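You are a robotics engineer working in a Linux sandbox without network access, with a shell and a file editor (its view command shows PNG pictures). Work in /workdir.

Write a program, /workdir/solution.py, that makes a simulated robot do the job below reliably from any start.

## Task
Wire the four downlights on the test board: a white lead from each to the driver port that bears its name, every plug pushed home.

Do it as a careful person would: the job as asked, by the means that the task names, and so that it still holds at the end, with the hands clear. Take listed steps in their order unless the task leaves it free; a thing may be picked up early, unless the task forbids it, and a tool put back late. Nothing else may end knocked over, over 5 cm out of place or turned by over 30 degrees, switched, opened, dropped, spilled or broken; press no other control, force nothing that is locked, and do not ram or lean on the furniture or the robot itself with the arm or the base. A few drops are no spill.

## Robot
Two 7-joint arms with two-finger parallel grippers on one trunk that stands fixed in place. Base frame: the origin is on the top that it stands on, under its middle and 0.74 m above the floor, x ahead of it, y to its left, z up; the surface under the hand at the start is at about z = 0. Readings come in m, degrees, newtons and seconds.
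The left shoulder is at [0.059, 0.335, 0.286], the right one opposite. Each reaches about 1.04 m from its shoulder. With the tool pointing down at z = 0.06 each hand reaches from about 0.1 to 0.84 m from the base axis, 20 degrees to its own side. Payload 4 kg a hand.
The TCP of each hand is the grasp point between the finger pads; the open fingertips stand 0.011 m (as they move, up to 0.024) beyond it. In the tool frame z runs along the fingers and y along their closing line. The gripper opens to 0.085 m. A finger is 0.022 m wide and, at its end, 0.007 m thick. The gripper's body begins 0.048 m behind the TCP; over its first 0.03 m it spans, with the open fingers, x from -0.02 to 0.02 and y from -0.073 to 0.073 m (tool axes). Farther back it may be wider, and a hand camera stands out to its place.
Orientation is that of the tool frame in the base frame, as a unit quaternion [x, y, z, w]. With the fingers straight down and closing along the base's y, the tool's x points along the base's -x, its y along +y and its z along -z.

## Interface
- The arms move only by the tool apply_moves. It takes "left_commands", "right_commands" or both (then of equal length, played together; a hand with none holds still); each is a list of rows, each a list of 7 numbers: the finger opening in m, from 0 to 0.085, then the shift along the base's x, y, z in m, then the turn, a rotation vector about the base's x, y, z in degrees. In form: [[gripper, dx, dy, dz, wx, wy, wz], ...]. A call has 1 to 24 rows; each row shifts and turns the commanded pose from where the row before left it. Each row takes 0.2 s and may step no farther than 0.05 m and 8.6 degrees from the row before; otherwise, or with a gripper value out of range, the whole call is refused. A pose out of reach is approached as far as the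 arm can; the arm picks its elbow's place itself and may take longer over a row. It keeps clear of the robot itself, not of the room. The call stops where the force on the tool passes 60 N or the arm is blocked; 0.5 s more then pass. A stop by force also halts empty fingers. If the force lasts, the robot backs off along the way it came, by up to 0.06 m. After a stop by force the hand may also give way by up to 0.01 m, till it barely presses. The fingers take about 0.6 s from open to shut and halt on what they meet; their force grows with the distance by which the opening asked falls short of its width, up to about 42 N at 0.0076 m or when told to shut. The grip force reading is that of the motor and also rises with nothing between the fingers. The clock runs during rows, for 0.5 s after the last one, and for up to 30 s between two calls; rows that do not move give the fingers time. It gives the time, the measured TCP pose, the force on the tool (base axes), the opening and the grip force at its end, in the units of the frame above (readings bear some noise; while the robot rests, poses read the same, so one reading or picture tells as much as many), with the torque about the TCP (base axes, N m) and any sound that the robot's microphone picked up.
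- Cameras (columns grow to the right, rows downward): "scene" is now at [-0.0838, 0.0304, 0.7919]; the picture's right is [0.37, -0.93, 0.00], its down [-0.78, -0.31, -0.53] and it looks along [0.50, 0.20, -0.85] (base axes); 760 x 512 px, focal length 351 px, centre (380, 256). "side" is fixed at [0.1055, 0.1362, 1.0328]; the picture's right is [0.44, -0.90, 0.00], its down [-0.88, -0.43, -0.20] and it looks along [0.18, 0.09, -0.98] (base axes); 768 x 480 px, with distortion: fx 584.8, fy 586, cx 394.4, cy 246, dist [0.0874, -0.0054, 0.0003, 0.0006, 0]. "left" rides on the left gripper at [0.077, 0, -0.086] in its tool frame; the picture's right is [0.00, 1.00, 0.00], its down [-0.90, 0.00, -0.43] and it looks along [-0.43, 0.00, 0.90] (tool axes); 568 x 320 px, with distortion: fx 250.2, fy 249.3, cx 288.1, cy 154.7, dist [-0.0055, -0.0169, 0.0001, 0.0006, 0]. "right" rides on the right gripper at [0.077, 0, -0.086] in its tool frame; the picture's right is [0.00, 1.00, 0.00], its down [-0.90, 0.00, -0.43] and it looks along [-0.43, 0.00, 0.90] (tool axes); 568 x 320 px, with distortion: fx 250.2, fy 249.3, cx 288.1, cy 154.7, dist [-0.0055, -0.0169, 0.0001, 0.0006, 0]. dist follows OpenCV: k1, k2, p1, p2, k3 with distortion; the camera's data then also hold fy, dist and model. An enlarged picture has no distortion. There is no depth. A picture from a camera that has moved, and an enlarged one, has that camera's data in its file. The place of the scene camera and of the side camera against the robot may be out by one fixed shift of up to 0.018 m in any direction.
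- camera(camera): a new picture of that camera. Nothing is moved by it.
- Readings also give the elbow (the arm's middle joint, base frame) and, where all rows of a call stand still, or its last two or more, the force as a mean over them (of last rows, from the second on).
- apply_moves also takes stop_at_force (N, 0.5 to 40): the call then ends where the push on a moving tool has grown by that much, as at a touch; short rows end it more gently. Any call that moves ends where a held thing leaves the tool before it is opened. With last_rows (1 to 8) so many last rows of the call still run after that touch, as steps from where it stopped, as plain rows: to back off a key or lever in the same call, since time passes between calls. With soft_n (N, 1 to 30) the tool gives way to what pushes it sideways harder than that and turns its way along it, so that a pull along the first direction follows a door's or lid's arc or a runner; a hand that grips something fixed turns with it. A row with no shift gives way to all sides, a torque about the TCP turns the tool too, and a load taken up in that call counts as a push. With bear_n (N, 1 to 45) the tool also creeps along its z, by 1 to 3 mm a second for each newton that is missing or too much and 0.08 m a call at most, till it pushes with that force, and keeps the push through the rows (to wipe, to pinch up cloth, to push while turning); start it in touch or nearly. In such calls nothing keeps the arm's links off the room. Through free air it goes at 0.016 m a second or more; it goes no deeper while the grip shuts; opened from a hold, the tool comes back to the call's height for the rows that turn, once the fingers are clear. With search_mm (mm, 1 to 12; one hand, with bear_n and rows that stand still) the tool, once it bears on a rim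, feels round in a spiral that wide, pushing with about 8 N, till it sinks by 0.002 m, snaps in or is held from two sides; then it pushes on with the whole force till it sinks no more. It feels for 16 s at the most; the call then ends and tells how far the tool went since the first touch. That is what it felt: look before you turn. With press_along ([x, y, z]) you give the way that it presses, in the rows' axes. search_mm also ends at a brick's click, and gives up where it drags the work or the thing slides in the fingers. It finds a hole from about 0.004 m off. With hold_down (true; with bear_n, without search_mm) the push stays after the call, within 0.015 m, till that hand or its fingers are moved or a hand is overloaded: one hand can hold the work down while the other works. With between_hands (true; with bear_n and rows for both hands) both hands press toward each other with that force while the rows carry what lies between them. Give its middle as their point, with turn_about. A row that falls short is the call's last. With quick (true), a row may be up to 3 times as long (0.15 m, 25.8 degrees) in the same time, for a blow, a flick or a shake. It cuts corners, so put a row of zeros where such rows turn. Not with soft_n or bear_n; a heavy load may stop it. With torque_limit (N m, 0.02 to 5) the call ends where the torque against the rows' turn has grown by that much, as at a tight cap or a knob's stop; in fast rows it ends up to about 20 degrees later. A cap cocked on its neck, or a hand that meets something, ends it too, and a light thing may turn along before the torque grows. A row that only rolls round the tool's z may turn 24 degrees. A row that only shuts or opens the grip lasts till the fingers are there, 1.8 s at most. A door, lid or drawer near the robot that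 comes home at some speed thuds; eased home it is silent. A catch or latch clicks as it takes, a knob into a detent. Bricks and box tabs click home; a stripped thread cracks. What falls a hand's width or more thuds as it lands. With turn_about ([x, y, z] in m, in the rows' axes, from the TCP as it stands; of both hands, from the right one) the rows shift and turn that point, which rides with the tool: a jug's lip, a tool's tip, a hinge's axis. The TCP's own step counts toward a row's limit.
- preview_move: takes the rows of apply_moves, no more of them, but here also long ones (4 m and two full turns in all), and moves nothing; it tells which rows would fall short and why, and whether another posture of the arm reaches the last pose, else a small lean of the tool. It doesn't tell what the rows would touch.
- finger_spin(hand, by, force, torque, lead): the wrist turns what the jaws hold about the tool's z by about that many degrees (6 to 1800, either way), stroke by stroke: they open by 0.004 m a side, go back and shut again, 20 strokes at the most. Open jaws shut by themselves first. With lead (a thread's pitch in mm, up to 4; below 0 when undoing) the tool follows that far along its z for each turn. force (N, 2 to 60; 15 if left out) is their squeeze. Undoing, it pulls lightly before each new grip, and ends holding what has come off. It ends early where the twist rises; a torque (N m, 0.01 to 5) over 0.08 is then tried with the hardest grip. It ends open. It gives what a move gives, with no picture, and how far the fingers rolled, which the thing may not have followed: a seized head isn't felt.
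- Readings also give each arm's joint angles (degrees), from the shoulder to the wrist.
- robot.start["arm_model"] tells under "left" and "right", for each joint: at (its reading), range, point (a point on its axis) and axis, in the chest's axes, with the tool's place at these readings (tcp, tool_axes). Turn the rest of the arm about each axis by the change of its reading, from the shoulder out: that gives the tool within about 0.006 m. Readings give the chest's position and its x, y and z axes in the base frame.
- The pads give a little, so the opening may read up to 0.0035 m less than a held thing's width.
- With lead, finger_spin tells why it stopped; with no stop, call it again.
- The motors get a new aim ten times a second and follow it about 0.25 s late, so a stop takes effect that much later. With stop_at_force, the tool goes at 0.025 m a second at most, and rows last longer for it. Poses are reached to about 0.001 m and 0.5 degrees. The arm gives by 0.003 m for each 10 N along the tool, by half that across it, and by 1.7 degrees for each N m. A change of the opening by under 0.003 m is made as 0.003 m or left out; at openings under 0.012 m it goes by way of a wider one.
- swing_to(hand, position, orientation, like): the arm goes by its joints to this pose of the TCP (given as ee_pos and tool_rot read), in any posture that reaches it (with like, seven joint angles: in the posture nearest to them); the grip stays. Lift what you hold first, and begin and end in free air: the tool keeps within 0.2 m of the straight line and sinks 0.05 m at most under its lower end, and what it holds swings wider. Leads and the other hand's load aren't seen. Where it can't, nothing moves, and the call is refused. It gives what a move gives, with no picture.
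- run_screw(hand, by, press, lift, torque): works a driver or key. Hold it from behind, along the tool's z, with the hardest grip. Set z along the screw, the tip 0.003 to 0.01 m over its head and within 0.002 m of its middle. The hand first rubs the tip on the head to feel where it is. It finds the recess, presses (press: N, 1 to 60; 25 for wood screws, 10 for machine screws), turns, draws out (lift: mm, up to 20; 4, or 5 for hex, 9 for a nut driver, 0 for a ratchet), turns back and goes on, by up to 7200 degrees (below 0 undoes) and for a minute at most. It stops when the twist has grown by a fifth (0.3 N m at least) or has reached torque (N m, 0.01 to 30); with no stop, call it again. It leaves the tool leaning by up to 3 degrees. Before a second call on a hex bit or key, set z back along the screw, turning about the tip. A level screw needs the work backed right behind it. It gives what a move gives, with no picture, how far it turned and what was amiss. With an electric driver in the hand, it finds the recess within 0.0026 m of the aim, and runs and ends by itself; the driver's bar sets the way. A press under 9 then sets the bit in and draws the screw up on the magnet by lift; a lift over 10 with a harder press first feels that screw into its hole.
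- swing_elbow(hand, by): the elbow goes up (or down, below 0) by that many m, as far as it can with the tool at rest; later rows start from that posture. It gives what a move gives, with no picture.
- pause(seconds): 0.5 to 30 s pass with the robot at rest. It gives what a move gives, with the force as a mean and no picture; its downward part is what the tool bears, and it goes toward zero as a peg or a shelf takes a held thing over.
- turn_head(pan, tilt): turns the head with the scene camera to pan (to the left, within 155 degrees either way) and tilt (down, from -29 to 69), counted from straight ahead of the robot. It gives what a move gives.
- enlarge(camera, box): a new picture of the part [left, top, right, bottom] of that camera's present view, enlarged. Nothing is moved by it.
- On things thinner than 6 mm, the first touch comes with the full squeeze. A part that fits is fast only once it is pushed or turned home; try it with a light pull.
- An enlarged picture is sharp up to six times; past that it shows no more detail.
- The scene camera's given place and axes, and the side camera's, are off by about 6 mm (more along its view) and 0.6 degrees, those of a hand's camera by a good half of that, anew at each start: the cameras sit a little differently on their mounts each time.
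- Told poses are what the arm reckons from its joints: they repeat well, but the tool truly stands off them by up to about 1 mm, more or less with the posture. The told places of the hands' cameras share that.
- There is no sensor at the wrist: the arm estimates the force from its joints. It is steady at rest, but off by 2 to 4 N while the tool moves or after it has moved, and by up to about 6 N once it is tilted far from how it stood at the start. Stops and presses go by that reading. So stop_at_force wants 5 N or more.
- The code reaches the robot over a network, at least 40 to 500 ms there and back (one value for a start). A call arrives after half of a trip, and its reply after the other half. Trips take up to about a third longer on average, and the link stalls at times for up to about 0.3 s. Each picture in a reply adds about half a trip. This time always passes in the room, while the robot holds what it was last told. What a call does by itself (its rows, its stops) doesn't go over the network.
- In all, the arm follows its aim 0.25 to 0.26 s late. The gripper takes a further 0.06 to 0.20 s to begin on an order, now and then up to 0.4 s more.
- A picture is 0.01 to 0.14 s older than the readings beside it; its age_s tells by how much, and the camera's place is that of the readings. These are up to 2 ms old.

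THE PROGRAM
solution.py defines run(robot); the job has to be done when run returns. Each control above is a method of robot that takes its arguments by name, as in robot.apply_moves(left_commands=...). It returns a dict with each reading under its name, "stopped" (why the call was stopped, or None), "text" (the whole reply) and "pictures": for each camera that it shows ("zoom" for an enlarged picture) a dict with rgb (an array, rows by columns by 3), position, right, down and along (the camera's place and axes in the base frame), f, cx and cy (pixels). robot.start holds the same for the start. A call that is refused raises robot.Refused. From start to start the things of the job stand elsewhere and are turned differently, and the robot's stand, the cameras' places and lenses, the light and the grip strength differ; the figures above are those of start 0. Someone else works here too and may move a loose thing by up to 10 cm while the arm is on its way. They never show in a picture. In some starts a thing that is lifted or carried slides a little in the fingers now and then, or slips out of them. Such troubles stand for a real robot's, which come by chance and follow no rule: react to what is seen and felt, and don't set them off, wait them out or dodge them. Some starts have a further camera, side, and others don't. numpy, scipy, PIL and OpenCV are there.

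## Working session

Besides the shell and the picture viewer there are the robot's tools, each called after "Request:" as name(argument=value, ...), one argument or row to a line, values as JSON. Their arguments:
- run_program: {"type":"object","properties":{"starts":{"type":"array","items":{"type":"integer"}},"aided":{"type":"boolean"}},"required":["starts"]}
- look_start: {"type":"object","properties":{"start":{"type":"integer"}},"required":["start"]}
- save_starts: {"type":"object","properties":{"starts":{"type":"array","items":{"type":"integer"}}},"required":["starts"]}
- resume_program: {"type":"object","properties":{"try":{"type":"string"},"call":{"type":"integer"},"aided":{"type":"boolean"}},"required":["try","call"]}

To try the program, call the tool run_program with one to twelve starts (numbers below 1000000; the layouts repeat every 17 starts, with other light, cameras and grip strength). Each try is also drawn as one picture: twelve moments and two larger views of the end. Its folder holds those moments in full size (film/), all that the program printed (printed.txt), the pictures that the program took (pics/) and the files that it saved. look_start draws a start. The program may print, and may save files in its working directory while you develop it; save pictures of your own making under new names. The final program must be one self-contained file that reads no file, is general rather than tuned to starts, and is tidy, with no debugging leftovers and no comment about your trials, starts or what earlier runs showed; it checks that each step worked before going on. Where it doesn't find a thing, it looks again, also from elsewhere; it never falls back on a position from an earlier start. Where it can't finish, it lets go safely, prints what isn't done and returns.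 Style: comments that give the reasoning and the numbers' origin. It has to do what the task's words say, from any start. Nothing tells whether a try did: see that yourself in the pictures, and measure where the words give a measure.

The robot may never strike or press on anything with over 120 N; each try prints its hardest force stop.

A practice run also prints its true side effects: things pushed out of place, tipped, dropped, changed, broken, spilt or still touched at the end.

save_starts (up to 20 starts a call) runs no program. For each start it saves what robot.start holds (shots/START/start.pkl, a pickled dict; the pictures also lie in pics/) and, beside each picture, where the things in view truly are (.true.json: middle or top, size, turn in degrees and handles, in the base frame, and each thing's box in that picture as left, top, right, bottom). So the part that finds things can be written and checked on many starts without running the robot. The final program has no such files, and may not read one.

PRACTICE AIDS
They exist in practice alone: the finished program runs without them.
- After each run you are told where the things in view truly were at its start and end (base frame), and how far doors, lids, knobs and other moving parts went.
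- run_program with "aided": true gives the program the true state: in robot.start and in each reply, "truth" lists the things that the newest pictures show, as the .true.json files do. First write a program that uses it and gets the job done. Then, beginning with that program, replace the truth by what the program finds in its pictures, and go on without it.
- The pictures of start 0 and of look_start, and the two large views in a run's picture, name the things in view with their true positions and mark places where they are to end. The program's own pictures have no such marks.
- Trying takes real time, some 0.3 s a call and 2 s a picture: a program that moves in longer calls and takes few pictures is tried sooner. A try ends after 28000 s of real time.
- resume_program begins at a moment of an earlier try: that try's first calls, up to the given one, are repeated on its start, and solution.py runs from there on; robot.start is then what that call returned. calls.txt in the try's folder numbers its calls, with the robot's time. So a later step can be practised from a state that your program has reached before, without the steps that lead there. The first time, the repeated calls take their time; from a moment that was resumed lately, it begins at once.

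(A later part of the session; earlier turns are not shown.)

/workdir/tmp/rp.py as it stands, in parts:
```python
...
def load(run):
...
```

View /workdir/runs/042_start90/film.png

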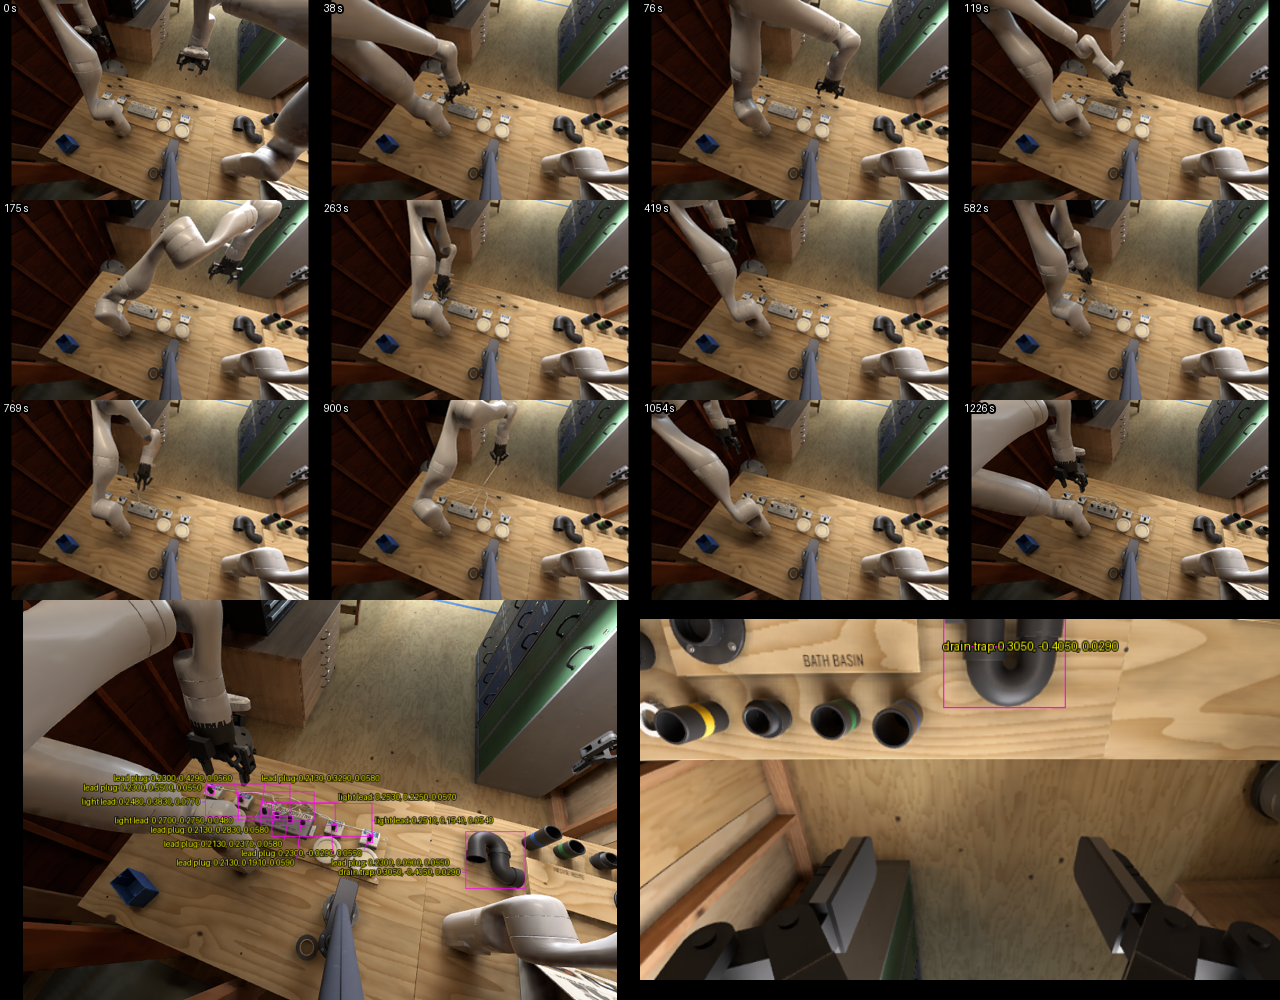

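```bash
cd /workdir; sed -n 400,900p src/h_job.py
```

```text
            raise Failed("the hand was stopped over the plug")
        # A last look: someone may have moved the lead meanwhile.
        at, axes = grasp.pose(self.between_fingers(plug, [0], [0]))
        arm.asked_opening = STRADDLE
        arm.glide((at + 0.018 * Z, axes), stop_at_force=15)
        self.close_at(at, axes)

    def lean_over(self, plug, old, new):
        """Changes to another tilt. The fingers stay round the plug, so its cord can't turn it."""
        arm = self.arm
        arm.grip(STRADDLE - 0.004)
        grasps = [Grasp(tilt, lift=0.002) for tilt in np.linspace(old.tilt, new.tilt, 6)]
        for tries in range(6):
            if not arm.glide(*(grasp.pose(plug) for grasp in grasps), stop_at_force=15):
                raise Failed("the hand was stopped as it leant over")
            # A slack cord pushes the plug on, by up to 2 cm at a time; the fingers follow it.
            seen = self.between_fingers(plug, np.arange(-0.01, 0.021, 0.005), (0, 10, -10))
            slide = (seen.at - plug.at) @ plug.pin
            plug.at, grasps = plug.at + slide * plug.pin, grasps[-1:]
            if abs(slide) < 0.005 + 0.0005 * tries:
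                return self.close_at(*new.pose(plug))
        raise Failed("the plug doesn't lie still")

    def shove(self, plug):
        """Drags a plug that the fingers can't get round into the open, by pressing on its top."""
        arm = self.arm
        self.shoved_at.append(plug.at)
        at, axes, way = self.pressing_pose(plug)
        arm.swing(np.append(at[:2], VIEW_HEIGHT), axes, self.reachable(at, axes))
        arm.grip(0.0)
        arm.glide((at + 0.03 * Z, axes))
        arm.glide((at - 0.002 * Z, axes), pace=0.004, stop_at_force=6)
        arm.press(8, [STILL] * 2 + [np.r_[way / 10, 0, 0, 0]] * 10, stop_at_force=18)
        arm.shift(0.02 * Z)
        plug.at = plug.at + way

    def hemmed_in(self, plug):
        """Whether the plug has stayed where it was when it was shoved."""
        return any(np.linalg.norm(plug.at - at) < 0.012 for at in self.shoved_at)

    def dislodge(self, plug):
        """Gets a plug into the open without grasping it."""
        for socket, seated in self.scene.seated.items():
            if seated is self.scene.other_end(plug) and self.hemmed_in(plug):
                return self.haul(plug, socket)
        return self.shove(plug)

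    def close_at(self, at, axes):
        arm = self.arm
        arrived = arm.glide((at, axes), pace=0.005, stop_at_force=12)
        if not arrived and arm.pose[0][2] > at[2] + 0.003:
            raise Failed("the fingers came down on something")
        arm.grip(0.0)
        if not self.holding():
            raise Failed(f"the fingers shut to {arm.opening:.4f}, not to the plug's width")

    def holding(self):
        """The pads give, so the 13 mm body reads a little under that."""
        return 0.0105 < self.arm.opening < 0.0148

    def carry(self, plug, held, *poses):
        """Moves the held plug, and stops if its cord catches on something."""
        arrived = self.arm.glide(*poses, pace=0.02, stop_at_force=15)
        at, axes = self.arm.pose
        plug.at, plug.axes = at + axes @ held.at, axes @ held.axes
        if not self.holding():
            raise Failed("the plug slipped out of the fingers")
        if not arrived:
            raise Failed("the hand was stopped with the plug in it")

    def set_down(self, plug, held, at, axes):
        self.carry(plug, held, (at + 0.012 * Z, axes))
        self.arm.glide((at + 0.0005 * Z, axes), pace=0.005, stop_at_force=10)
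        plug.at = self.arm.pose[0] + axes @ held.at

    def let_go(self):
        """Opens the fingers only a little, so that they push nothing, and draws them back."""
        arm = self.arm
        if arm.aim[0][2] < VIEW_HEIGHT - 0.01 or arm.asked_opening == 0:
            arm.grip(STRADDLE + 0.004)
            arm.withdraw(-0.04 * arm.aim[1][:, 2])
        arm.rise()

    def moving_way(self, plug, grasp, spot):
        """The poses from over the plug to over that spot."""
        board = self.scene.board
        (start, start_axes), (at, axes) = grasp.pose(plug), grasp.pose(spot, lean=0)
        # Just over the other plugs, or over the seated ones if it starts on the board.
        lifted = start + (max(0.11 - plug.at[2], 0) if board.height(plug.at) else 0.022) * Z
        over = np.append(at[:2], max(lifted[2], at[2] + 0.022))
        # The wrist can't turn all the way round, so the camera passes on the far side.
        first, last = (wrap(bearing(frame[:, 1]) + 90 - board.yaw) for frame in (start_axes, axes))
        return [(lifted + share * (over - lifted), turn(Z, share * (last - first)) @ start_axes)
                for share in (0, 0.25, 0.5, 0.75)] + [(over, axes)]

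    def move_plug(self, plug, spot):
        """Lays the plug in that spot, and gives the grasp by which it is still held.

        A plug that can't be grasped is dislodged instead, and None is given.
        """
        obstacles = self.scene.obstacles(plug)
        for grasp in itertools.islice(self.moving_grasps(plug, obstacles), 30):
            way, (at, axes) = self.moving_way(plug, grasp, spot), grasp.pose(spot, lean=0)
            if (clearance(at, axes, STRADDLE, obstacles) > 0.001
                    and self.arm.kinematics.follows(way) and self.reachable(at, axes) is not None):
                break
        else:
            return self.dislodge(plug)
        self.pick(plug, grasp)
        self.carry(plug, grasp.held(), *way)
        self.set_down(plug, grasp.held(), at, axes)
        plug.update(spot)
        return grasp

    def in_hand(self, held):
        """Looks at the held plug, which may have slid. Gives it in the tool frame."""
        at, axes = self.arm.pose
        view = self.arm.look(at + axes @ held.at, 0.12)
        guess = Plug(view.tool_at + view.tool_axes @ held.at, view.tool_axes @ held.axes)
        fits = [fit_plug([view], Plug(guess.at + slide * guess.pin, guess.axes),
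                         np.array([0.003, 0.0007, 0.001, 0.005, 0.03, 0.01]), 0.0007)
                for slide in (0, 0.005, -0.005)]
        seen, share = max(fits, key=lambda fit: fit[1])
        if share < 0.3:
            return held
        return Plug((seen.at - view.tool_at) @ view.tool_axes, view.tool_axes.T @ seen.axes)

    def push(self, forces=(25, 45), **options):
        """Presses the held plug down; in two stages, or the arm overshoots. Tells if it snapped."""
        snaps = [self.arm.press(force, [STILL] * 5, **options) for force in forces]
        # The arm gives 2 cm under 45 N, and unless eased off would start its next move that low.
        return self.arm.press(6, [STILL] * 3) or any(snaps)

    def wipe(self, at, axes):
        """Strokes out from the socket with the pin's tip, which pushes cords away from it."""
        # Sideways there are 15 mm before a finger meets the next plug.
        strokes = [(0, 0), (-0.03, 0), (0.03, 0), (0, 0), (0, 0.015), (0, -0.015), (0, 0)]
        poses = [(at + self.scene.board.axes @ [*stroke, 0.001], axes) for stroke in strokes]
        self.arm.glide((at + 0.010 * Z, axes), *poses, pace=0.005, stop_at_force=8)

    def insert(self, plug, held, socket):
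        """Pushes the held plug into the socket under it. Tells whether it will stand by itself."""
        arm, board = self.arm, self.scene.board
        axes, rim = arm.aim[1], board.sockets[socket]

        def depth():
            return (rim - arm.pose[0] - axes @ self.in_hand(held).place(PIN_TIP * X))[2]

        # The camera can't see well how far off the pin is, so further tries go nearer and farther.
        for out in (0, 0.005, -0.005):
            held = self.in_hand(held)
            at = rim + out * board.axes[:, 0] - axes @ held.place(PIN_TIP * X)
            if socket in self.missed and not out:
                self.wipe(at, axes)
            arm.glide((at + 0.010 * Z, axes), (at + 0.003 * Z, axes), pace=0.005, stop_at_force=10)
            snapped = self.push([45], search_mm=5)
            if not self.holding():
                return True
            if snapped or depth() > 0.004:
                # A search may end with the pin half in, or at the snap just short of home.
                # With less than half of its 10 mm in, a plug is tipped out by its cord.
                return self.push() or snapped or depth() > 0.005
            self.carry(plug, held, (at + 0.012 * Z, axes))
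        raise Failed("the pin didn't find the socket")

    def far_out(self, socket):
        """A pose well before the board, where the cord from that socket is nearly taut."""
        board = self.scene.board
        away = turn(Z, board.yaw + self.scene.toward_mate(socket) * self.dice.uniform(15, 45))[:, 0]
        return board.sockets[socket] + 0.41 * away + 0.14 * Z, tool_axes(board.yaw, -5)

    def plug_in(self, plug, grasp, socket):
        """Takes the held plug to a socket and pushes it in; if it won't go in, lays it back."""
        arm, scene, board = self.arm, self.scene, self.scene.board
        held, (start, start_axes) = grasp.held(), arm.aim
        axes = tool_axes(board.yaw, grasp.tilt - 90)
        at = board.sockets[socket] - axes @ held.place(PIN_TIP * X)
        # The hand first comes upright and then turns, all before the board and high enough to pass
        # the seated plugs. Heading for the socket from the outset keeps the cord slack.
        front = np.append((at + 0.10 * board.axes[:, 0])[:2], 0.15)
        upright = (np.append((0.7 * start + 0.3 * front)[:2], 0.11),
                   tool_axes(bearing(plug.pin), -5))
        way = [(start + 0.03 * Z, start_axes), upright, (front, axes), (at + 0.06 * Z, axes)]
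        try:
            self.carry(plug, held, *way[:2])
            if socket in self.missed and scene.mate[socket] in scene.seated:
                # Its cord may run under others and drag them onto the socket. Drawn taut and then
                # brought in from above, it leaves them behind.
                arm.glide(self.far_out(scene.mate[socket]), pace=0.02, stop_at_force=12)
                way[2] = (front + self.dice.uniform(0.04, 0.12) * Z, axes)
            self.carry(plug, held, *way[2:], (at + 0.012 * Z, axes))
            if not self.insert(plug, held, socket):
                arm.shift(0.01 * Z, pace=0.004)
                raise Failed("something lies under the plug's edge")
        except Failed:
            self.missed.add(socket)
            arm.grip(0.0)
            if self.holding():
                reached = np.argmin([np.linalg.norm(place - arm.aim[0]) for place, _ in way])
                self.carry(plug, held, *way[reached::-1])
                self.set_down(plug, held, start, start_axes)
            raise
        scene.loose.remove(plug)
        plug.update(scene.home_pose(socket))
        scene.seated[socket] = plug
        # In doubt, a plug is pressed once more.
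        self.secure(socket, HOME_GAP - 0.0004)

    def regrasp(self, socket, gap):
        """Takes hold of a plug that stands `gap` over home. Tells whether that worked."""
        arm = self.arm
        axes = tool_axes(self.scene.board.yaw, HIGH_GRASP.tilt - 90)
        at = self.scene.home_pose(socket).at + gap * Z - axes @ HIGH_GRASP.held().at
        back = at - 0.05 * axes[:, 2]
        arm.asked_opening = STRADDLE + 0.004
        if not (arm.glide((np.append(back[:2], VIEW_HEIGHT), axes), (back, axes))
                and arm.glide((at, axes), pace=0.01, stop_at_force=12)):
            return False
        arm.grip(0.0)
        return self.holding()

    def reseat(self, socket, detour):
        """Pulls the regrasped plug out, takes it toward that pose, and puts it in anew."""
        arm, plug, held = self.arm, self.scene.seated[socket], HIGH_GRASP.held()
        at, axes = arm.aim
        over = (at + 0.07 * Z, axes)
        try:
            arm.shift(0.025 * Z, pace=0.004)
            # The detour ends early where the cord holds the hand back.
            arm.glide(over, detour, pace=0.02, stop_at_force=12)
            self.carry(plug, held, over, (at + 0.022 * Z, axes))
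            self.insert(plug, held, socket)
        finally:
            plug.update(self.scene.home_pose(socket))

    def secure(self, socket, tolerance=HOME_GAP):
        """Gets the plug in a socket home if it stands short. Tells whether it was home already."""
        scene = self.scene
        for tries in range(8):
            self.let_go()
            gap = scene.gap_under(socket)
            if gap is None:
                scene.loose.append(scene.seated.pop(socket))
                raise Failed("the plug doesn't stand in its socket")
            if gap < (HOME_GAP if tries else tolerance):
                return tries == 0
            if not self.regrasp(socket, gap):
                continue
            if tries % 2 == 0:
                self.push()
            else:
                # Where pushing doesn't help, a cord is caught under the plug's edge. A cord keeps
                # some of each bend, so after a detour it lies another way.
                self.missed.add(socket)
                at, axes = self.arm.aim
                detour = self.dice.uniform([0, 0.03, 0.15], [0.08, 0.10, 0.15])
                detour[1] *= scene.toward_mate(socket)
                self.reseat(socket, (at + scene.board.axes @ detour, axes))
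        raise Failed("a plug won't go home")

    def drag_lead(self, socket, pose):
        """Takes the plug in a socket to that pose, which drags its lead along, and puts it back."""
        if self.regrasp(socket, 0):
            self.reseat(socket, pose)
        self.secure(socket)

    def haul(self, plug, socket):
        """Draws a plug that is hemmed in 9 cm toward the open, by its other end in that socket."""
        board = self.scene.board
        away = turn(Z, board.yaw - 65 * self.side_of(plug))[:, 0]
        target = np.append((plug.at + (LEAD_LENGTH + 0.09) * away)[:2], 0.17)
        self.drag_lead(socket, (target, tool_axes(board.yaw, 0)))
        self.shoved_at.clear()

    # ------------------------------------------------------------------ the leads

    def light_for(self, middle):
        """The light for a lead whose middle is at that y, and how far aside its sockets' middle is.

        The inner lights go first, as the cords of the outer ones pass over their sockets.
        """
        y, scene = SOCKETS[:, 1], self.scene
        aside = {k: abs((y[k] + y[scene.mate[k]]) / 2 - middle) for k in LIGHTS}
        light = min(LIGHTS, key=lambda k: (k in scene.seated or scene.mate[k] in scene.seated,
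                                           abs(y[k]), aside[k]))
        return light, aside[light]

    def middle_of(self, plug):
        """The middle of the plug's lead, in the board's frame."""
        board, other = self.scene.board, self.scene.other_end(plug)
        if other:
            return board.local((plug.at + other.at) / 2)
        return board.local(plug.at) - self.side_of(plug) * LEAD_LENGTH / 2 * Y

    def precedence(self, plug):
        """Leads next to the board go first, so that no wired cord is laid across a loose one."""
        x, y, _ = self.middle_of(plug)
        trouble = sum(end.trouble for end in (plug, self.scene.other_end(plug)) if end)
        return x + 0.3 * self.light_for(y)[1] + 0.02 * trouble

    def tug(self):
        """Pulls a plug of an unknown lead outward. The plug that follows is its other end."""
        scene = self.scene
        unknown = sorted((plug for plug in scene.loose if plug.lead is None), key=self.precedence)
        # Where there is no room for a long pull, any move may let the distances tell.
        for pull, plug in itertools.product((TUG, TUG / 2, None), unknown):
            if spot := self.clear_spot(plug, pull):
                break
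        else:
            raise Failed("the ends of a lead can't be made out")
        plug.trouble += 1
        scene.refresh(plug)
        self.move_plug(plug, spot)
        self.let_go()
        moved = scene.survey()
        pulled = [other for other in scene.loose if apart(other, spot) < 0.025]
        # A lead that is dragged lies taut. Others that it took along are unlikely to end so.
        followers = [other for other in moved
                     if pulled and -0.025 < apart(other, pulled[0]) - LEAD_LENGTH < 0.007]
        if len(pulled) == len(followers) == 1:
            pulled[0].lead = followers[0].lead = next(scene.lead_numbers)
            pulled[0].trouble = 0

    def next_plug(self):
        """The plug to put in next and its socket; no plug if a lead has to be made out first."""
        scene = self.scene
        for socket in scene.half_wired():
            plug = scene.other_end(scene.seated[scene.mate[socket]])
            if plug or len(scene.loose) + len(scene.seated) == 8:
                return plug, socket
        known = [plug for plug in scene.loose if plug.lead is not None]
        if not known:
            return None, None
        # A lead that is yet to be made out may wait a little.
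        plug = min(scene.loose, key=lambda end: self.precedence(end) + 0.03 * (end not in known))
        if plug not in known:
            return None, None
        ends = sorted((plug, scene.other_end(plug)), key=self.side_of)
        light, _ = self.light_for(self.middle_of(plug)[1])
        sockets = sorted((light, scene.mate[light]), key=lambda k: SOCKETS[k, 1])
        # A slack cord is stiff enough to push or flip its free end, so the end that leaves the
        # lead more stretched goes first, if it can be got at.
        first = max((0, 1), key=lambda k: (not self.hemmed_in(ends[k]),
                                           apart(ends[1 - k], scene.home_pose(sockets[k]))))
        return ends[first], sockets[first]

    def take(self, plug):
        """Takes the plug in the grasp for plugging in. Gives that, or None if it was only moved."""
        scene = self.scene
        obstacles = scene.obstacles(plug)
        # What has failed isn't simply repeated: the plug is laid out afresh, or dragged elsewhere.
        if plug.trouble % 4 == 0:
            return self.dislodge(plug)
        if grasp := plug.trouble % 2 and self.plugging_grasp(plug, obstacles):
            self.pick(plug, grasp)
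            return grasp
        old = self.move_aside(plug)
        if grasp := old and old.camera > 0 and self.plugging_grasp(plug, obstacles):
            self.lean_over(plug, old, grasp)
        return grasp

    def move_aside(self, plug):
        spot = self.clear_spot(plug, pull=None)
        if spot is None:
            raise Failed("there is no clear spot for the plug")
        return self.move_plug(plug, spot)

    def step(self):
        """Does the next thing that is needed toward wiring the leads."""
        scene = self.scene
        scene.pair_up()
        # A plug that lies on the board may be in the way of others, so it is cleared off first.
        on_board = [end for end in scene.loose if scene.board.height(end.at) and end.trouble < 2]
        plug, socket = (on_board[0], None) if on_board else self.next_plug()
        if plug is None:
            return self.tug()
        plug.trouble += 1
        scene.refresh(plug)
        if socket is None:
            self.move_aside(plug)
        elif grasp := self.take(plug):
            self.plug_in(plug, grasp, socket)

    def arc_forward(self, point, along, fingers, flip):
        """Poses that take a cord at that point and tip its arch over to the front.

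        `along` is the cord's direction there, `fingers` the hand's, and `flip` the way round that
        the hand is held. The first pose stands 7 cm off the cord.
        """
        board = self.scene.board
        # Turning about the line of the plugs' tails pulls on none of them.
        hinge = board.place([0.008, 0, 0.085])
        back, _, up = (point - hinge) @ board.axes
        first, poses = np.degrees(np.arctan2(back, up)), []
        for angle in [*np.linspace(first, 55, 7), 78, 100]:
            # The fingers end up pointing at the sockets, so that the cord slides off their tips.
            share = min((angle - first) / (55 - first), 1)
            swung = turn(board.axes[:, 1], angle - first)
            z = unit((1 - share) * fingers + share * tool_axes(board.yaw, -55)[:, 2])
            y = flip * unit(np.cross(z, swung @ along))
            poses.append((hinge + swung @ (point - hinge), np.stack([np.cross(y, z), y, z], 1)))
        return [(point - 0.07 * fingers, poses[0][1])] + poses

    def way_forward(self, pieces):
        """An arc for one of those pieces of cord that the arm can follow, or None."""
        kinematics = self.arm.kinematics
        pedestal = [kinematics.foot + turn(Z, around) @ [PEDESTAL, 0, z]
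                    for around in range(-120, 121, 10) for z in np.arange(0, 0.3, 0.01)]
        obstacles = np.vstack([self.scene.obstacles(None), pedestal])
        # A cord that sags behind the driver leaves little room, and is reached only from the side.
        for room, (start, along), out, lean, side, flip in itertools.product(
                (0.012, 0.004), pieces, (0.03, 0.05), (35, 45, 55, 65),
                sorted(range(-100, 101, 25), key=abs), (1, -1)):
            fingers = tool_axes(side, -lean)[:, 2]
            if abs(fingers @ along) > 0.67:
                continue
            way = self.arc_forward(start + out * along, along, fingers, flip)
            camera_up = way[0][1][:, 0] @ (X + Z) > -0.3
            if (camera_up and all(clearance(*pose, 0.03, obstacles) > room for pose in way[1::-1])
                    and all(clearance(*pose, 0, obstacles) > 0.004 for pose in way[2:])
                    and kinematics.follows(way)):
                return way
        return None

    def tip_forward(self, way):
        """Takes a cord and bends its arch over along that arc."""
        arm = self.arm
        before, onto, *swung = way
        arm.swing(np.append(before[0][:2], max(before[0][2] + 0.07, TRAVEL_HEIGHT)), before[1])
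        arm.asked_opening = 0.03
        if arm.glide(before, stop_at_force=12):
            arm.glide(onto, pace=0.01, stop_at_force=10)
        if np.linalg.norm(arm.pose[0] - onto[0]) > 0.01:
            raise Failed("the hand was stopped short of the cord")
        arm.grip(0.0)
        # A cord gives in the grip, and reads about 2.5 mm.
        if arm.opening < 0.001:
            arm.grip(0.03)
            raise Failed("the fingers missed the cord")
        # The cord springs back part of the way, so it is bent well over and held there.
        if arm.glide(*swung, pace=0.02, stop_at_force=8):
            self.robot.pause(seconds=5)
            arm.glide(swung[-2], swung[-3], stop_at_force=8)
        # Let go while it is slack, it would spring deeper into the hand and catch there.
        arm.shift(-0.02 * arm.aim[1][:, 2], pace=0.003, stop_at_force=7)

    def free_arm(self, pieces):
        """Brings a cord that has fallen back against the arm over to the front."""
        scene = self.scene
        if next(self.freeings) % 3 < 2 and (way := self.way_forward(pieces)):
            return self.tip_forward(way)
        # Where the fingers can't get it, the whole lead is drawn to the front by one of its plugs.
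        # The three leads whose middles are nearest to the arm take turns.
        y = SOCKETS[:, 1] - scene.board.local(self.arm.kinematics.foot)[1]
        lights = sorted(LIGHTS, key=lambda k: abs(y[k] + y[scene.mate[k]]))
        light = lights[next(self.drags) % 3]
        self.drag_lead(light, self.far_out(scene.mate[light]))

    def park_right_arm(self):
        """Back in front of its own shoulder, high over the table."""
        way = np.array([0.40, -0.45, 0.35]) - self.robot.start["right_ee_pos"]
        count = int(np.linalg.norm(way) / 0.04) + 1
        row = [WIDE_OPEN, *(way / count).tolist(), 0, 0, 0]
        self.robot.apply_moves(right_commands=[row] * count)

    def run(self):
        scene = self.scene
        self.park_right_arm()
        scene.find_board()
        checked = False
        for _ in range(MOST_STEPS):
            if self.arm.reading["clock"] > LONGEST:
                break
            try:
                self.let_go()
                if len(scene.seated) < 8:
                    checked = False
                    scene.survey()
                    self.step()
                elif pieces := scene.cords_at_arm():
                    checked = False
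                    self.free_arm(pieces)
                elif not checked:
                    # Work on one lead may have pulled on another, so all plugs are looked at again.
                    checked = all([self.secure(socket) for socket in range(8)])
                else:
                    return
            except (Failed, self.robot.Refused) as failure:
                print(f"Trying again: {failure}.")
        raise Failed("too many steps have failed")

    def left_to_do(self):
        scene = self.scene
        home = [k for k in scene.seated if scene.gap(k) < HOME_GAP]
        lights = [k + 1 for k in LIGHTS if k not in home or scene.mate[k] not in home]
        if lights:
            return f"Lights that aren't wired, counted from the robot's right: {lights}."
        return "All plugs were seen home, but a cord may lie against the arm or have pulled on one."


def run(robot):
```

```bash
cd /workdir; python - <<'E'
import json,glob,numpy as np
from PIL import Image, ImageDraw
fs=sorted(glob.glob('runs/042_start90/pics/*_zoom.json'),key=lambda f:int(f.split('/')[-1].split('_')[0]))
print(len(fs))
for f in fs[-30:]:
    d=json.load(open(f)); 
    p=np.array(d['position']);a=np.array(d['along'])
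    # where does picture centre ray hit z=0.055
    im=Image.open(f[:-5]+'.png');w,h=im.size
    r=a+np.array(d['right'])*(w/2-d['cx'])/d['f']+np.array(d['down'])*(h/2-d['cy'])/d['f']
    print(f.split('/')[-1],np.round(p+r*(0.055-p[2])/r[2],3),im.size)
E
grep -n "HOME_GAP" src/*.py | head -3; sed -n '/^def run(robot)/,$p' src/h_job.py
```

```text
226
645_zoom.json [0.211 0.231 0.055] (568, 319)
647_zoom.json [0.209 0.234 0.055] (568, 319)
649_zoom.json [0.076 0.423 0.055] (568, 319)
651_zoom.json [0.065 0.364 0.055] (568, 319)
653_zoom.json [-0.087  0.334  0.055] (568, 319)
655_zoom.json [0.063 0.304 0.055] (568, 319)
657_zoom.json [0.077 0.245 0.055] (568, 319)
659_zoom.json [0.079 0.334 0.055] (568, 319)
661_zoom.json [ 0.231 -0.032  0.055] (568, 319)
663_zoom.json [ 0.23  -0.032  0.055] (568, 319)
665_zoom.json [0.23  0.087 0.055] (568, 319)
668_zoom.json [0.231 0.088 0.055] (568, 319)
670_zoom.json [0.23  0.428 0.055] (568, 319)
672_zoom.json [0.23  0.428 0.055] (568, 319)
674_zoom.json [0.23  0.548 0.055] (568, 319)
676_zoom.json [0.229 0.548 0.055] (568, 319)
678_zoom.json [0.211 0.185 0.055] (568, 319)
680_zoom.json [0.21  0.189 0.055] (568, 319)
682_zoom.json [0.212 0.232 0.055] (568, 319)
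684_zoom.json [0.209 0.235 0.055] (568, 319)
686_zoom.json [0.211 0.278 0.055] (568, 319)
688_zoom.json [0.209 0.281 0.055] (568, 319)
690_zoom.json [0.211 0.324 0.055] (568, 319)
692_zoom.json [0.209 0.327 0.055] (568, 319)
694_zoom.json [0.076 0.422 0.055] (568, 319)
696_zoom.json [0.061 0.364 0.055] (568, 319)
698_zoom.json [-0.086  0.332  0.055] (568, 319)
700_zoom.json [0.063 0.304 0.055] (568, 319)
702_zoom.json [0.078 0.248 0.055] (568, 319)
704_zoom.json [0.079 0.333 0.055] (568, 319)
src/g_plan.py:6:HOME_GAP = 0.0012    # a plug that is home is measured within about this much
src/h_job.py:606:        self.secure(socket, HOME_GAP - 0.0004)
src/h_job.py:635:    def secure(self, socket, tolerance=HOME_GAP):
def run(robot):
    job = Job(robot)
    try:
        job.run()
        print("All four lights are wired.")
    except (Failed, robot.Refused) as failure:
        print(f"Not finished: {failure}. {job.left_to_do()}")
        try:
            job.let_go()
        except (Failed, robot.Refused) as failure:
            print(f"The hand isn't clear: {failure}.")
```

```bash
cd /workdir; python - <<'E'
from PIL import Image
ns=[665,668,670,672,674,676]
ims=[Image.open(f'runs/042_start90/pics/{n}_zoom.png').convert('RGB').crop((164,40,404,280)).resize((600,600),Image.LANCZOS) for n in ns]
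m=Image.new('RGB',(1800,1200))
for i,im in enumerate(ims): m.paste(im,((i//2)*600,(i%2)*600))
m.save('tmp/m.png')
E
```

```text
(no output)
```

View /workdir/tmp/m.png

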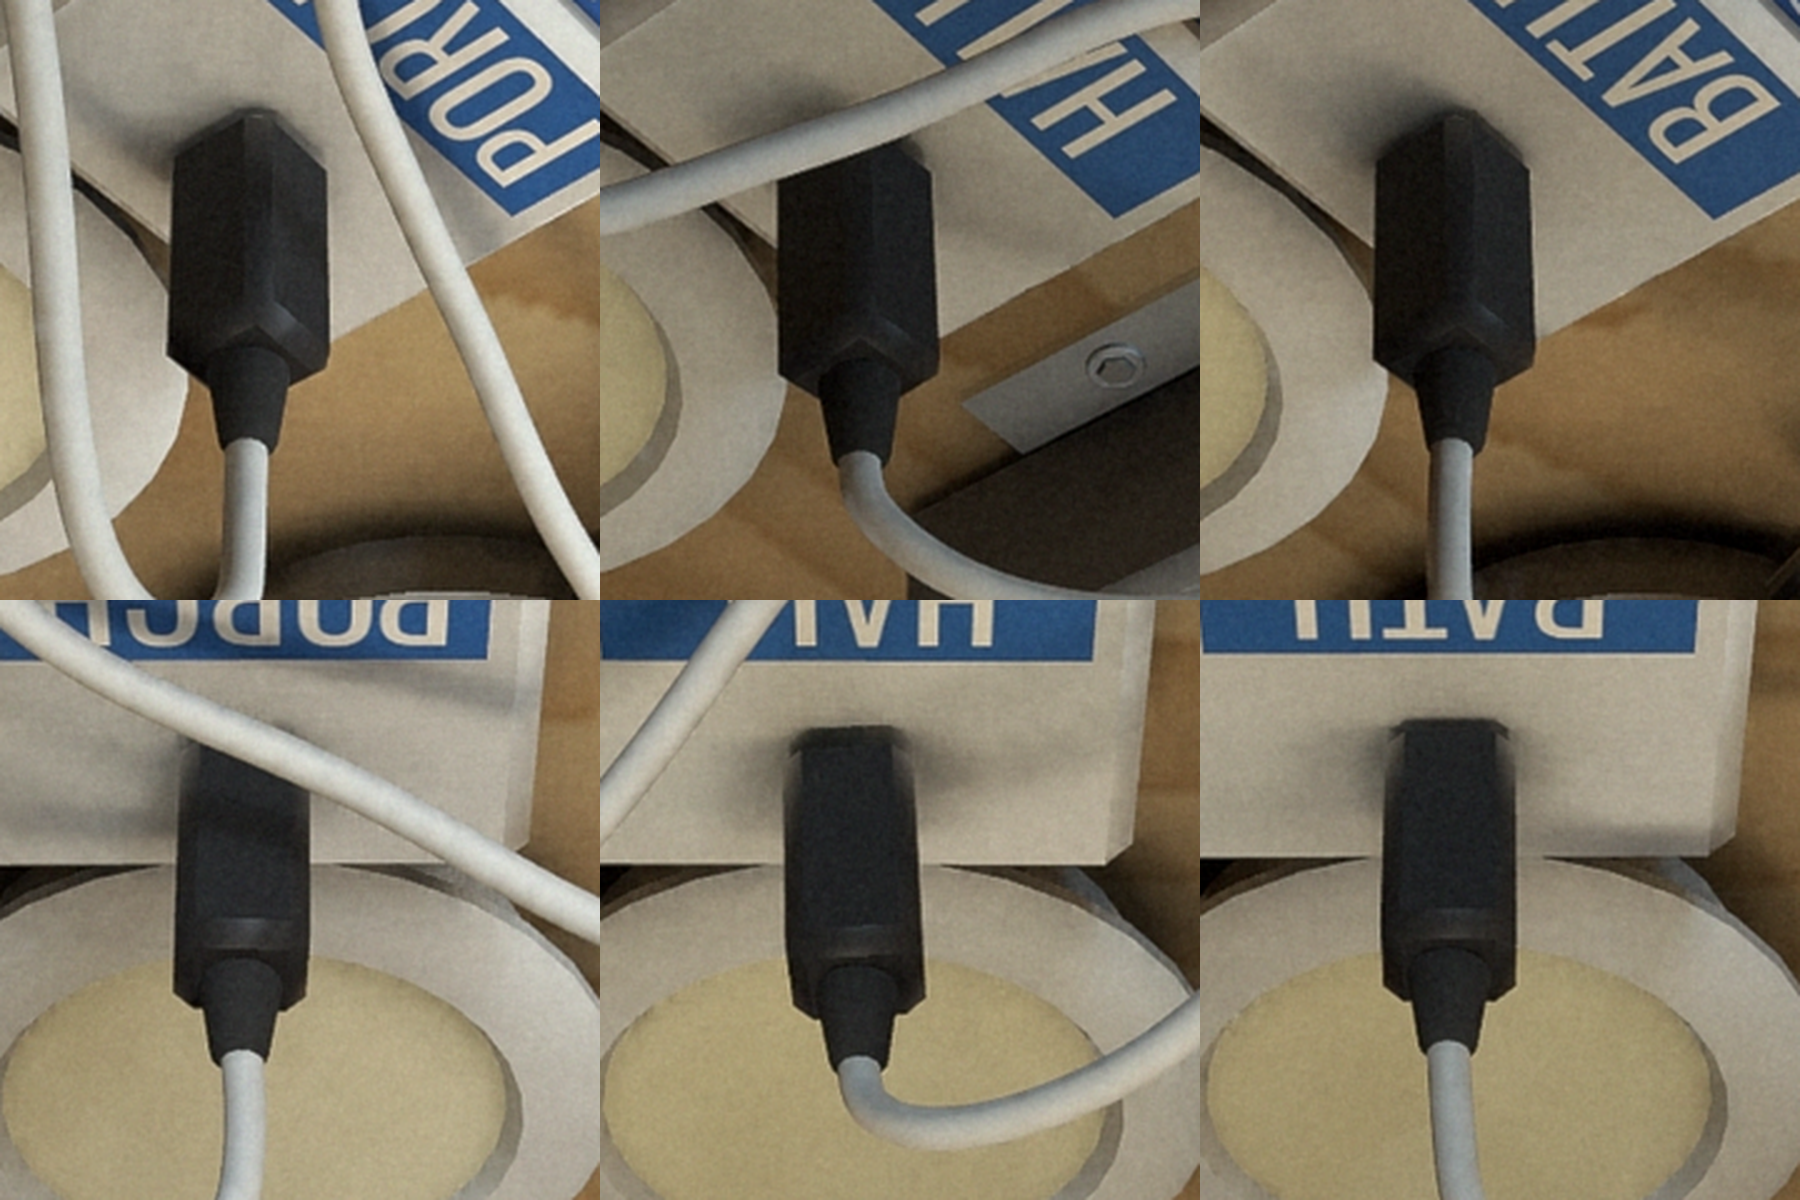

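```bash
cd /workdir; cp solution.py tmp/solution_042.py; cat tmp/exp_run.py; cat tmp/stub.py; cat dev.py | head -120; cat src/g_plan.py | head -60
```

```text
import sys,os
sys.path.insert(0,'/workdir')
import dev,core,numpy as np
from core import *
S=int(os.getcwd().split('start')[-1])
RUN,SEATED,PREP=PLAN[S]
def body(robot):
    job=dev.resumed(robot,RUN,SEATED,S); arm,scene=job.arm,job.scene
    job.park_right_arm=scene.find_board=lambda:None
    arm.asked_opening=min(arm.opening,0.085) if arm.opening>0.02 else 0
    exec(PREP)
    try: job.run(); dev.log('DONE')
    except Failed as f: dev.log('NOT DONE',f)
    job.let_go()
def run(robot): dev.run(robot,body)
import sys
sys.path.insert(0,'/workdir')
import dev
def run(robot): dev.run(robot)
"""debug wrapper"""
import sys,time,functools,pickle,traceback
sys.path.insert(0,'/workdir')
import numpy as np, core
np.set_printoptions(precision=4,suppress=True,linewidth=200)
LOG=open('log.txt','w',buffering=1)
def log(*a): print(*a,file=LOG)
def pl(p): return f'({p.at[0]:.4f} {p.at[1]:.4f} {p.at[2]:.4f} h{core.bearing(p.pin):.0f} p{np.degrees(np.arcsin(p.pin[2])):.1f} r{np.degrees(np.arcsin(p.axes[2,1])):.0f})'
def fmt(x):
    if isinstance(x,core.Plug): return pl(x)
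    if isinstance(x,core.Grasp): return f'G(t{x.tilt} c{x.camera} l{x.lean} f0 u0.001)'
    if isinstance(x,core.View): return f'V{x.n}'
    if isinstance(x,np.ndarray): return str(x) if x.size<7 else f'a{x.shape}'
    if isinstance(x,(list,tuple)): return '['+' '.join(map(fmt,x))+']' if len(x)<9 else f'list{len(x)}'
    if isinstance(x,dict): return f'dict{len(x)}'
    if isinstance(x,float): return f'{x:.4g}'
    return str(x)
class Spy:
    def __init__(s,r): s._r=r; s.start=r.start; s.Refused=r.Refused; s.n=0; s.truth=[]; s.clock=0
    def __getattr__(s,name):
        f=getattr(s._r,name)
        def call(**kw):
            s.n+=1
            r=f(**kw)
            if 'truth' in r and r.get('pictures'): s.truth=[(t['centre'],t['tilt']) for t in r['truth'] if t['name']=='lead plug']
            if 'clock' in r:
                s.clock=r['clock']
                extra=[l for l in r['text'].split('\n') if not l.startswith(('left_','right_','chest','head','clock')) and 'joints allow' not in l and not l.startswith('stops so far')]
                o={k:v for k,v in kw.items() if k not in('left_commands','right_commands','like','orientation','position','hand')}
                log('      #',s.n,r['clock'],name[:5],len(kw.get('left_commands',[])),o or '',r['left_ee_pos'],'F',r['left_contact_force'],'o',r['left_opening'],'q',[round(v) for v in r['left_joint angles']],*extra)
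                if extra: log('    ! #',s.n,' '.join(extra).replace('the left tool went since the first touch','went').replace('; the commanded pose is now the measured one','').replace(' (left hand)','').replace('it sank and bears again, or is held from two sides','sank'),'z',r['left_ee_pos'][2])
            return r
        return call
SPY=None; VIEWS=[]
_vi=core.View.__init__
def vi(self,picture,*a):
    _vi(self,picture,*a); self.n=SPY.n
    VIEWS.append((SPY.n,{k:v for k,v in picture.items() if k!='rgb'},a,SPY.truth,hash_of(picture['rgb'])))
def hash_of(rgb): return int(np.asarray(rgb,np.int64).sum())
core.View.__init__=vi
depth=[0]; SHARE=[0]
_fit=core.fit_plug
def fit(*a,**k):
    r=_fit(*a,**k); r[0].share=r[1]; return r
core.fit_plug=fit
def near_truth(c):
    if not SPY.truth: return ''
    t=min(SPY.truth,key=lambda t:np.linalg.norm(t[0]-c)); return f'true-est {((t[0]-c)*1000).round(1)} tilt {t[1]}'
def short(p): return f'[{p.lead if p.lead is not None else "?"}]{p.at[0]:.3f},{p.at[1]:.3f}'+(f',{p.at[2]:.3f}' if p.at[2]>0.01 else '')+f' h{core.bearing(p.pin):.0f}'
def trace(cls,name):
    f=getattr(cls,name)
    @functools.wraps(f)
    def g(self,*a,**k):
        n0=SPY.n
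        big=name in('tug','move_plug','plug_in','pick','lean_over','shove','reseat','free_arm','haul','drag_lead')
        if big: log('>' if name not in('pick','lean_over') else '  >',name,fmt(a[1:] if name in('pick','lean_over') else a[:1] if name in('reseat','drag_lead') else [] if name=='free_arm' else a),'@',n0,SPY.clock)
        try: r=f(self,*a,**k)
        except core.Failed as e:
            if not hasattr(e,'told'): e.told=1; log('FAILED',name,e,'@',SPY.n)
            raise
        if name=='survey':
            log('  survey @',n0,SPY.n,len(self.loose),'of',8-len(self.seated),'|',' '.join(('*' if p in r else '')+short(p) for p in sorted(self.loose,key=lambda p:p.at[1])))
        elif name=='in_hand':
            at,ax=self.arm.pose; log('  in_hand',((r.at-a[0].at)@a[0].axes*1000).round(1),f'share {getattr(r,"share",0):.2f}' if r is not a[0] else 'NOT SEEN',near_truth(at+ax@r.at),'@',SPY.n)
        elif name=='inspect':
            log('    inspect',a[0].round(3),'->',' & '.join(pl(q)+f' {q.share:.2f} '+near_truth(q.at) for q in r) or 'None','@',SPY.n)
        elif name=='gap_under': log('  gap',a[0],None if r is None else round(r*1000,1),near_truth(self.home_pose(a[0]).at),'@',SPY.n)
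        elif name=='find_board': log('  board',self.board.at,self.board.yaw,self.mate,self.arm.mount_error)
        elif name=='cords_at_arm': log('  pieces',len(r),[a.round(3).tolist() for a,h in r[:2]],'@',SPY.n)
        elif name=='pair_up': log('  pairs',sum(p.lead is not None for p in self.loose),'of',len(self.loose),'@',SPY.n)
        elif name=='between_fingers': log('    between',((r.at-a[0].at)@a[0].axes*1000).round(1),f'{r.share:.2f}',near_truth(r.at),'@',SPY.n)
        elif name=='tug': log('  paired',[(p.lead,round(float(core.apart(p,q)),3)) for p in self.scene.loose for q in self.scene.loose if id(p)<id(q) and p.lead is not None and p.lead==q.lead])
        return r
    setattr(cls,name,g)
for cls in (core.Job,core.Scene):
    for n in ('find_board','survey','inspect','refresh','pick','move_plug','in_hand','plug_in','tug','gap_under','secure','step','carry','insert','lean_over','take','cords_at_arm','pair_up','between_fingers','shove','reseat','free_arm','close_at','haul','drag_lead','let_go'):
        if hasattr(cls,n): trace(cls,n)
def run(robot,body=None):
    global SPY
    SPY=Spy(robot); t=time.time()
    try: (body or core.run)(SPY)
    except Exception:
        log(traceback.format_exc()); print(traceback.format_exc()[-300:])
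    pickle.dump(VIEWS,open('views.pkl','wb'))
    log('real',round(time.time()-t),'calls',SPY.n)
def resumed(robot,run,seated=(),start=0):
    """a Job in the middle of an earlier try"""
    import re
    s=pickle.load(open(f'/workdir/shots/{start%17}/start.pkl','rb'))
    try: s['pictures']=pickle.load(open(f'/workdir/shots/{start}/start.pkl','rb'))['pictures']
    except Exception: pass
    s.update({k:v for k,v in robot.pause(seconds=0.5).items() if k.startswith(('left_','right_'))}); robot.start=s
    m=re.search(r'board \[(.*?)\] (\S+) (\{.*\}) \[(.*)\]',open(f'/workdir/runs/{run}/log.txt').read())
    job=core.Job(robot); sc=job.scene
    sc.board=core.Board(*map(float,m[1].split()),float(m[2])); sc.mate=eval(m[3]); sc.board_surface=sc.board.surface()
    job.arm.mount_error=np.array(list(map(float,m[4].split())))
    log('  board',sc.board.at,sc.board.yaw,sc.mate,job.arm.mount_error)
    for k in seated:
        sc.seated[k]=sc.home_pose(k); sc.seated[k].lead=100+min(k,sc.mate[k])
    return job
FR=[]
def observer(robot):
    from scipy.spatial.transform import Rotation
    R=core.tool_axes(90,88)
    robot.swing_to(hand='right',position=[0.27,-0.17,0.17],orientation=Rotation.from_matrix(R).as_quat().tolist())
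def snap(robot,name=''):
    import cv2
    im=robot.enlarge(camera='right',box=[134,0,434,169])['pictures']['zoom']['rgb']
    im=cv2.resize(np.ascontiguousarray(im[...,::-1]),(426,240),interpolation=cv2.INTER_AREA); cv2.putText(im,name,(3,14),0,0.5,(0,255,255),1)
    FR.append(im); f=FR+[im*0]*(-len(FR)%3)
    cv2.imwrite('obs.png',np.vstack([np.hstack(f[i:i+3]) for i in range(0,len(f),3)]))
# ---------------------------------------------------------------------------------- grasps

STRADDLE = 0.021     # opening round a plug: 4 mm to spare on each side
PLUGGING_TILT = 45   # of the fingers against the plug: shares the quarter turn evenly
TUG = 0.055          # how far a plug is pulled to see which other one follows
HOME_GAP = 0.0012    # a plug that is home is measured within about this much
SLACK_REACH = 0.41   # a plug this far from its seated other end leaves the cord slack


class Grasp:
    """A way to hold a plug by its two sides.

    tilt: how far the fingers lean toward the pin. camera: 1 on the pin's side, -1 on the cord's.
    lean: turn about the plug's axis; the square body turns with it when the fingers shut.
    forward, lift: the fingertips' middle along the plug, and their lowest edge over its underside.
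    """

    def __init__(self, tilt, camera=1, lean=0, forward=0.001, lift=0.0005):
        self.tilt, self.camera, self.lean = tilt, camera, lean
        self.axes = tool_axes(90 - 90 * camera, camera * tilt)
        # The lowest edge of a finger (22 wide, 7 thick) lies this far under the tips' middle.
        drop = (0.011 * abs(np.sin(np.radians(tilt)))
                + (STRADDLE / 2 + 0.007) * abs(np.tan(np.radians(lean))))
        self.at = np.array([forward, 0, lift + drop - HALF_WIDTH]) - fingertip(0) * self.axes[:, 2]

    def pose(self, plug, lean=None):
        """The tool's pose on that plug."""
        frame = (turn(Z, bearing(plug.pin)) @ turn(Y, -np.degrees(np.arcsin(plug.pin[2])))
                 @ turn(X, self.lean if lean is None else lean))
        return plug.at + frame @ self.at, frame @ self.axes

    def held(self):
        """The plug in the tool frame."""
        return Plug(-self.at @ self.axes, self.axes.T)


# For a seated plug: the fingertips stay 1 cm over the socket, clear of cords that lie beside it.
HIGH_GRASP = Grasp(PLUGGING_TILT, forward=-0.004, lift=-0.008)


def clearance(at, axes, opening, obstacles):
    """Least room between the hand and the obstacles' points, there and on the way down to it."""
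    boxes = np.vstack([finger_boxes(opening), BODY_BOXES])
    near = obstacles[np.linalg.norm(obstacles - at + 0.08 * axes[:, 2], axis=1) < 0.16]
    if not len(near):
        return 0.05
    return min(box_distance((near - at - up * Z) @ axes, boxes).min() for up in (0, 0.012, 0.03))


def cord_room(at, axes, cords):
    """Least room between other cords' points and the fingers with the space between them."""
    if not len(cords):
        return 0.05
    jaws = finger_boxes(STRADDLE)[:2]
    jaws[:, 0, 1] = -jaws[:, 1, 1]
    return box_distance((cords - at) @ axes, jaws).min()


def cords_in(view, middle, size):
    """Points along the tops of the cords that lie on the table there."""
```

```bash
cd /workdir; ls src; sed -n '/^class Arm/,$p' $(grep -l "^class Arm" src/*.py)
```

```text
a_head.py
b_hand.py
c_view.py
d_board.py
e_plug.py
f_arm.py
g_plan.py
h_job.py
class Arm:
    """The left arm: moves to poses, keeps the last readings, and takes pictures."""

    def __init__(self, robot):
        self.robot, self.reading = robot, robot.start
        self.kinematics = Kinematics(robot.start)
        self.lens = robot.start["pictures"]["left"]
        self.mount_error = np.zeros(6)
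        self.asked_opening = WIDE_OPEN
        self.aim = self.pose

    @property
    def pose(self):
        return (np.array(self.reading["left_ee_pos"]),
                Rotation.from_quat(self.reading["left_tool_rot"]).as_matrix())

    @property
    def opening(self):
        return self.reading["left_opening"]

    def play(self, steps, **options):
        """Runs rows of shifts and turns. Tells whether they all ran and the hand got there."""
        for first in range(0, len(steps), 24):
            part = np.array(steps[first:first + 24], float)
            self.reading = self.robot.apply_moves(
                left_commands=[[self.asked_opening, *row] for row in part.tolist()], **options)
            at, axes = self.aim
            for row in part:
                at = at + row[:3]
                axes = Rotation.from_rotvec(row[3:], degrees=True).as_matrix() @ axes
            # Rows count from the pose aimed at, which a stop sets back to the measured one.
            arrived = (not self.reading["stopped"] and np.linalg.norm(at - self.pose[0]) < 0.008
                       and np.linalg.norm(turn_between(axes, self.pose[1])) < 4)
            self.aim = (at, axes) if arrived else self.pose
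            if not arrived:
                return False
        return True

    def glide(self, *poses, pace=0.035, **options):
        """Goes straight from pose to pose, `pace` metres or 7 degrees a row, and settles."""
        steps, (at, axes) = [], self.aim
        for next_at, next_axes in poses:
            step = np.r_[next_at - at, turn_between(axes, next_axes)]
            count = int(max(np.linalg.norm(step[:3]) / pace, np.linalg.norm(step[3:]) / 7)) + 1
            steps += [step / count] * count
            at, axes = next_at, next_axes
        return self.play(steps + [STILL], **options)

    def shift(self, by, **options):
        return self.glide((self.aim[0] + by, self.aim[1]), **options)

    def press(self, force, steps, **options):
        """Bears down through those rows. Tells whether something snapped home."""
        self.play(steps, bear_n=force, press_along=[0, 0, -1], **options)
        self.aim = self.pose
        return "snap" in self.reading["text"]

    def swing(self, at, axes, joints=None):
        """Goes through free air to a pose, in a posture of our own choice."""
        joints = self.kinematics.solve(at, axes) if joints is None else joints
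        like = {} if joints is None else {"like": joints.tolist()}
        try:
            self.reading = self.robot.swing_to(
                hand="left", position=at.tolist(),
                orientation=Rotation.from_matrix(axes).as_quat().tolist(), **like)
        except self.robot.Refused as refusal:
            raise Failed(f"the arm can't get there ({refusal})")
        self.aim = self.pose
        if np.linalg.norm(self.aim[0] - at) > 0.01:
            raise Failed("the arm was stopped on its way")

    def grip(self, opening):
        self.asked_opening = opening
        self.play([STILL] * 2)

    def withdraw(self, way):
        """Moves the empty hand that way, and shakes off a cord that catches behind a pad."""
        start, goal = self.aim[0], self.aim[0] + way
        # The notch there is shallow: the cord slips out once the finger has given way sideways.
        # Which finger it is can't be felt, so the lower one is tried first, then each in turn.
        lower = 1 if self.aim[1][2, 1] < 0 else -1
        for side in lower * np.array([1, -2, 3, -4, 2, 0]):
            self.glide((goal, self.aim[1]), stop_at_force=12)
            if not self.reading["stopped"]:
                self.aim = self.pose
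                return
            slacken = np.clip((self.aim[0] - start) @ unit(way), 0, 0.015)
            self.shift(-slacken * unit(way), stop_at_force=12)
            at, axes = self.aim
            self.asked_opening = max(self.asked_opening, 0.04)
            aside = at + 0.02 * side * axes[:, 1], axes @ turn(X, -20 * side)
            self.glide(aside, stop_at_force=12)
        raise Failed("the hand is caught on something")

    def rise(self):
        if self.aim[0][2] < VIEW_HEIGHT - 0.01:
            self.withdraw((TRAVEL_HEIGHT - self.aim[0][2]) * Z)

    def views(self, stops, width):
        """Pictures from poses high over the work, with the fingers out of the way.

        Each stop is a pose and the point to be shown. Stops out of reach are left out.
        """
        views = []
        for at, axes, point in stops:
            if not self.kinematics.within_span(at, axes):
                continue
            self.rise()
            self.asked_opening = WIDE_OPEN
            far_round = np.linalg.norm(turn_between(self.aim[1], axes)) > 65
            if far_round or not self.glide((at, axes), pace=0.048):
                try:
                    self.swing(at, axes)
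                except Failed:
                    continue
                self.grip(WIDE_OPEN)
            views.append(self.look(point, width))
        return views

    def look(self, point, width):
        """An enlarged picture about a point, `width` metres wide there."""
        at, axes = self.pose
        x, y, depth = (point - at - axes @ CAMERA_AT) @ axes @ CAMERA_AXES
        size = np.array(self.lens["rgb"].shape[1::-1])
        half = size / 2 * np.clip(self.lens["f"] * width / depth / size[0], 1 / 6, 1)
        centre = np.array([self.lens["cx"], self.lens["cy"]])
        middle = np.clip(centre + self.lens["f"] * np.array([x, y]) / depth, half, size - half)
        reply = self.robot.enlarge(camera="left", box=np.r_[middle - half, middle + half].tolist())
        return View(reply["pictures"]["zoom"], self.opening, self.mount_error)
```

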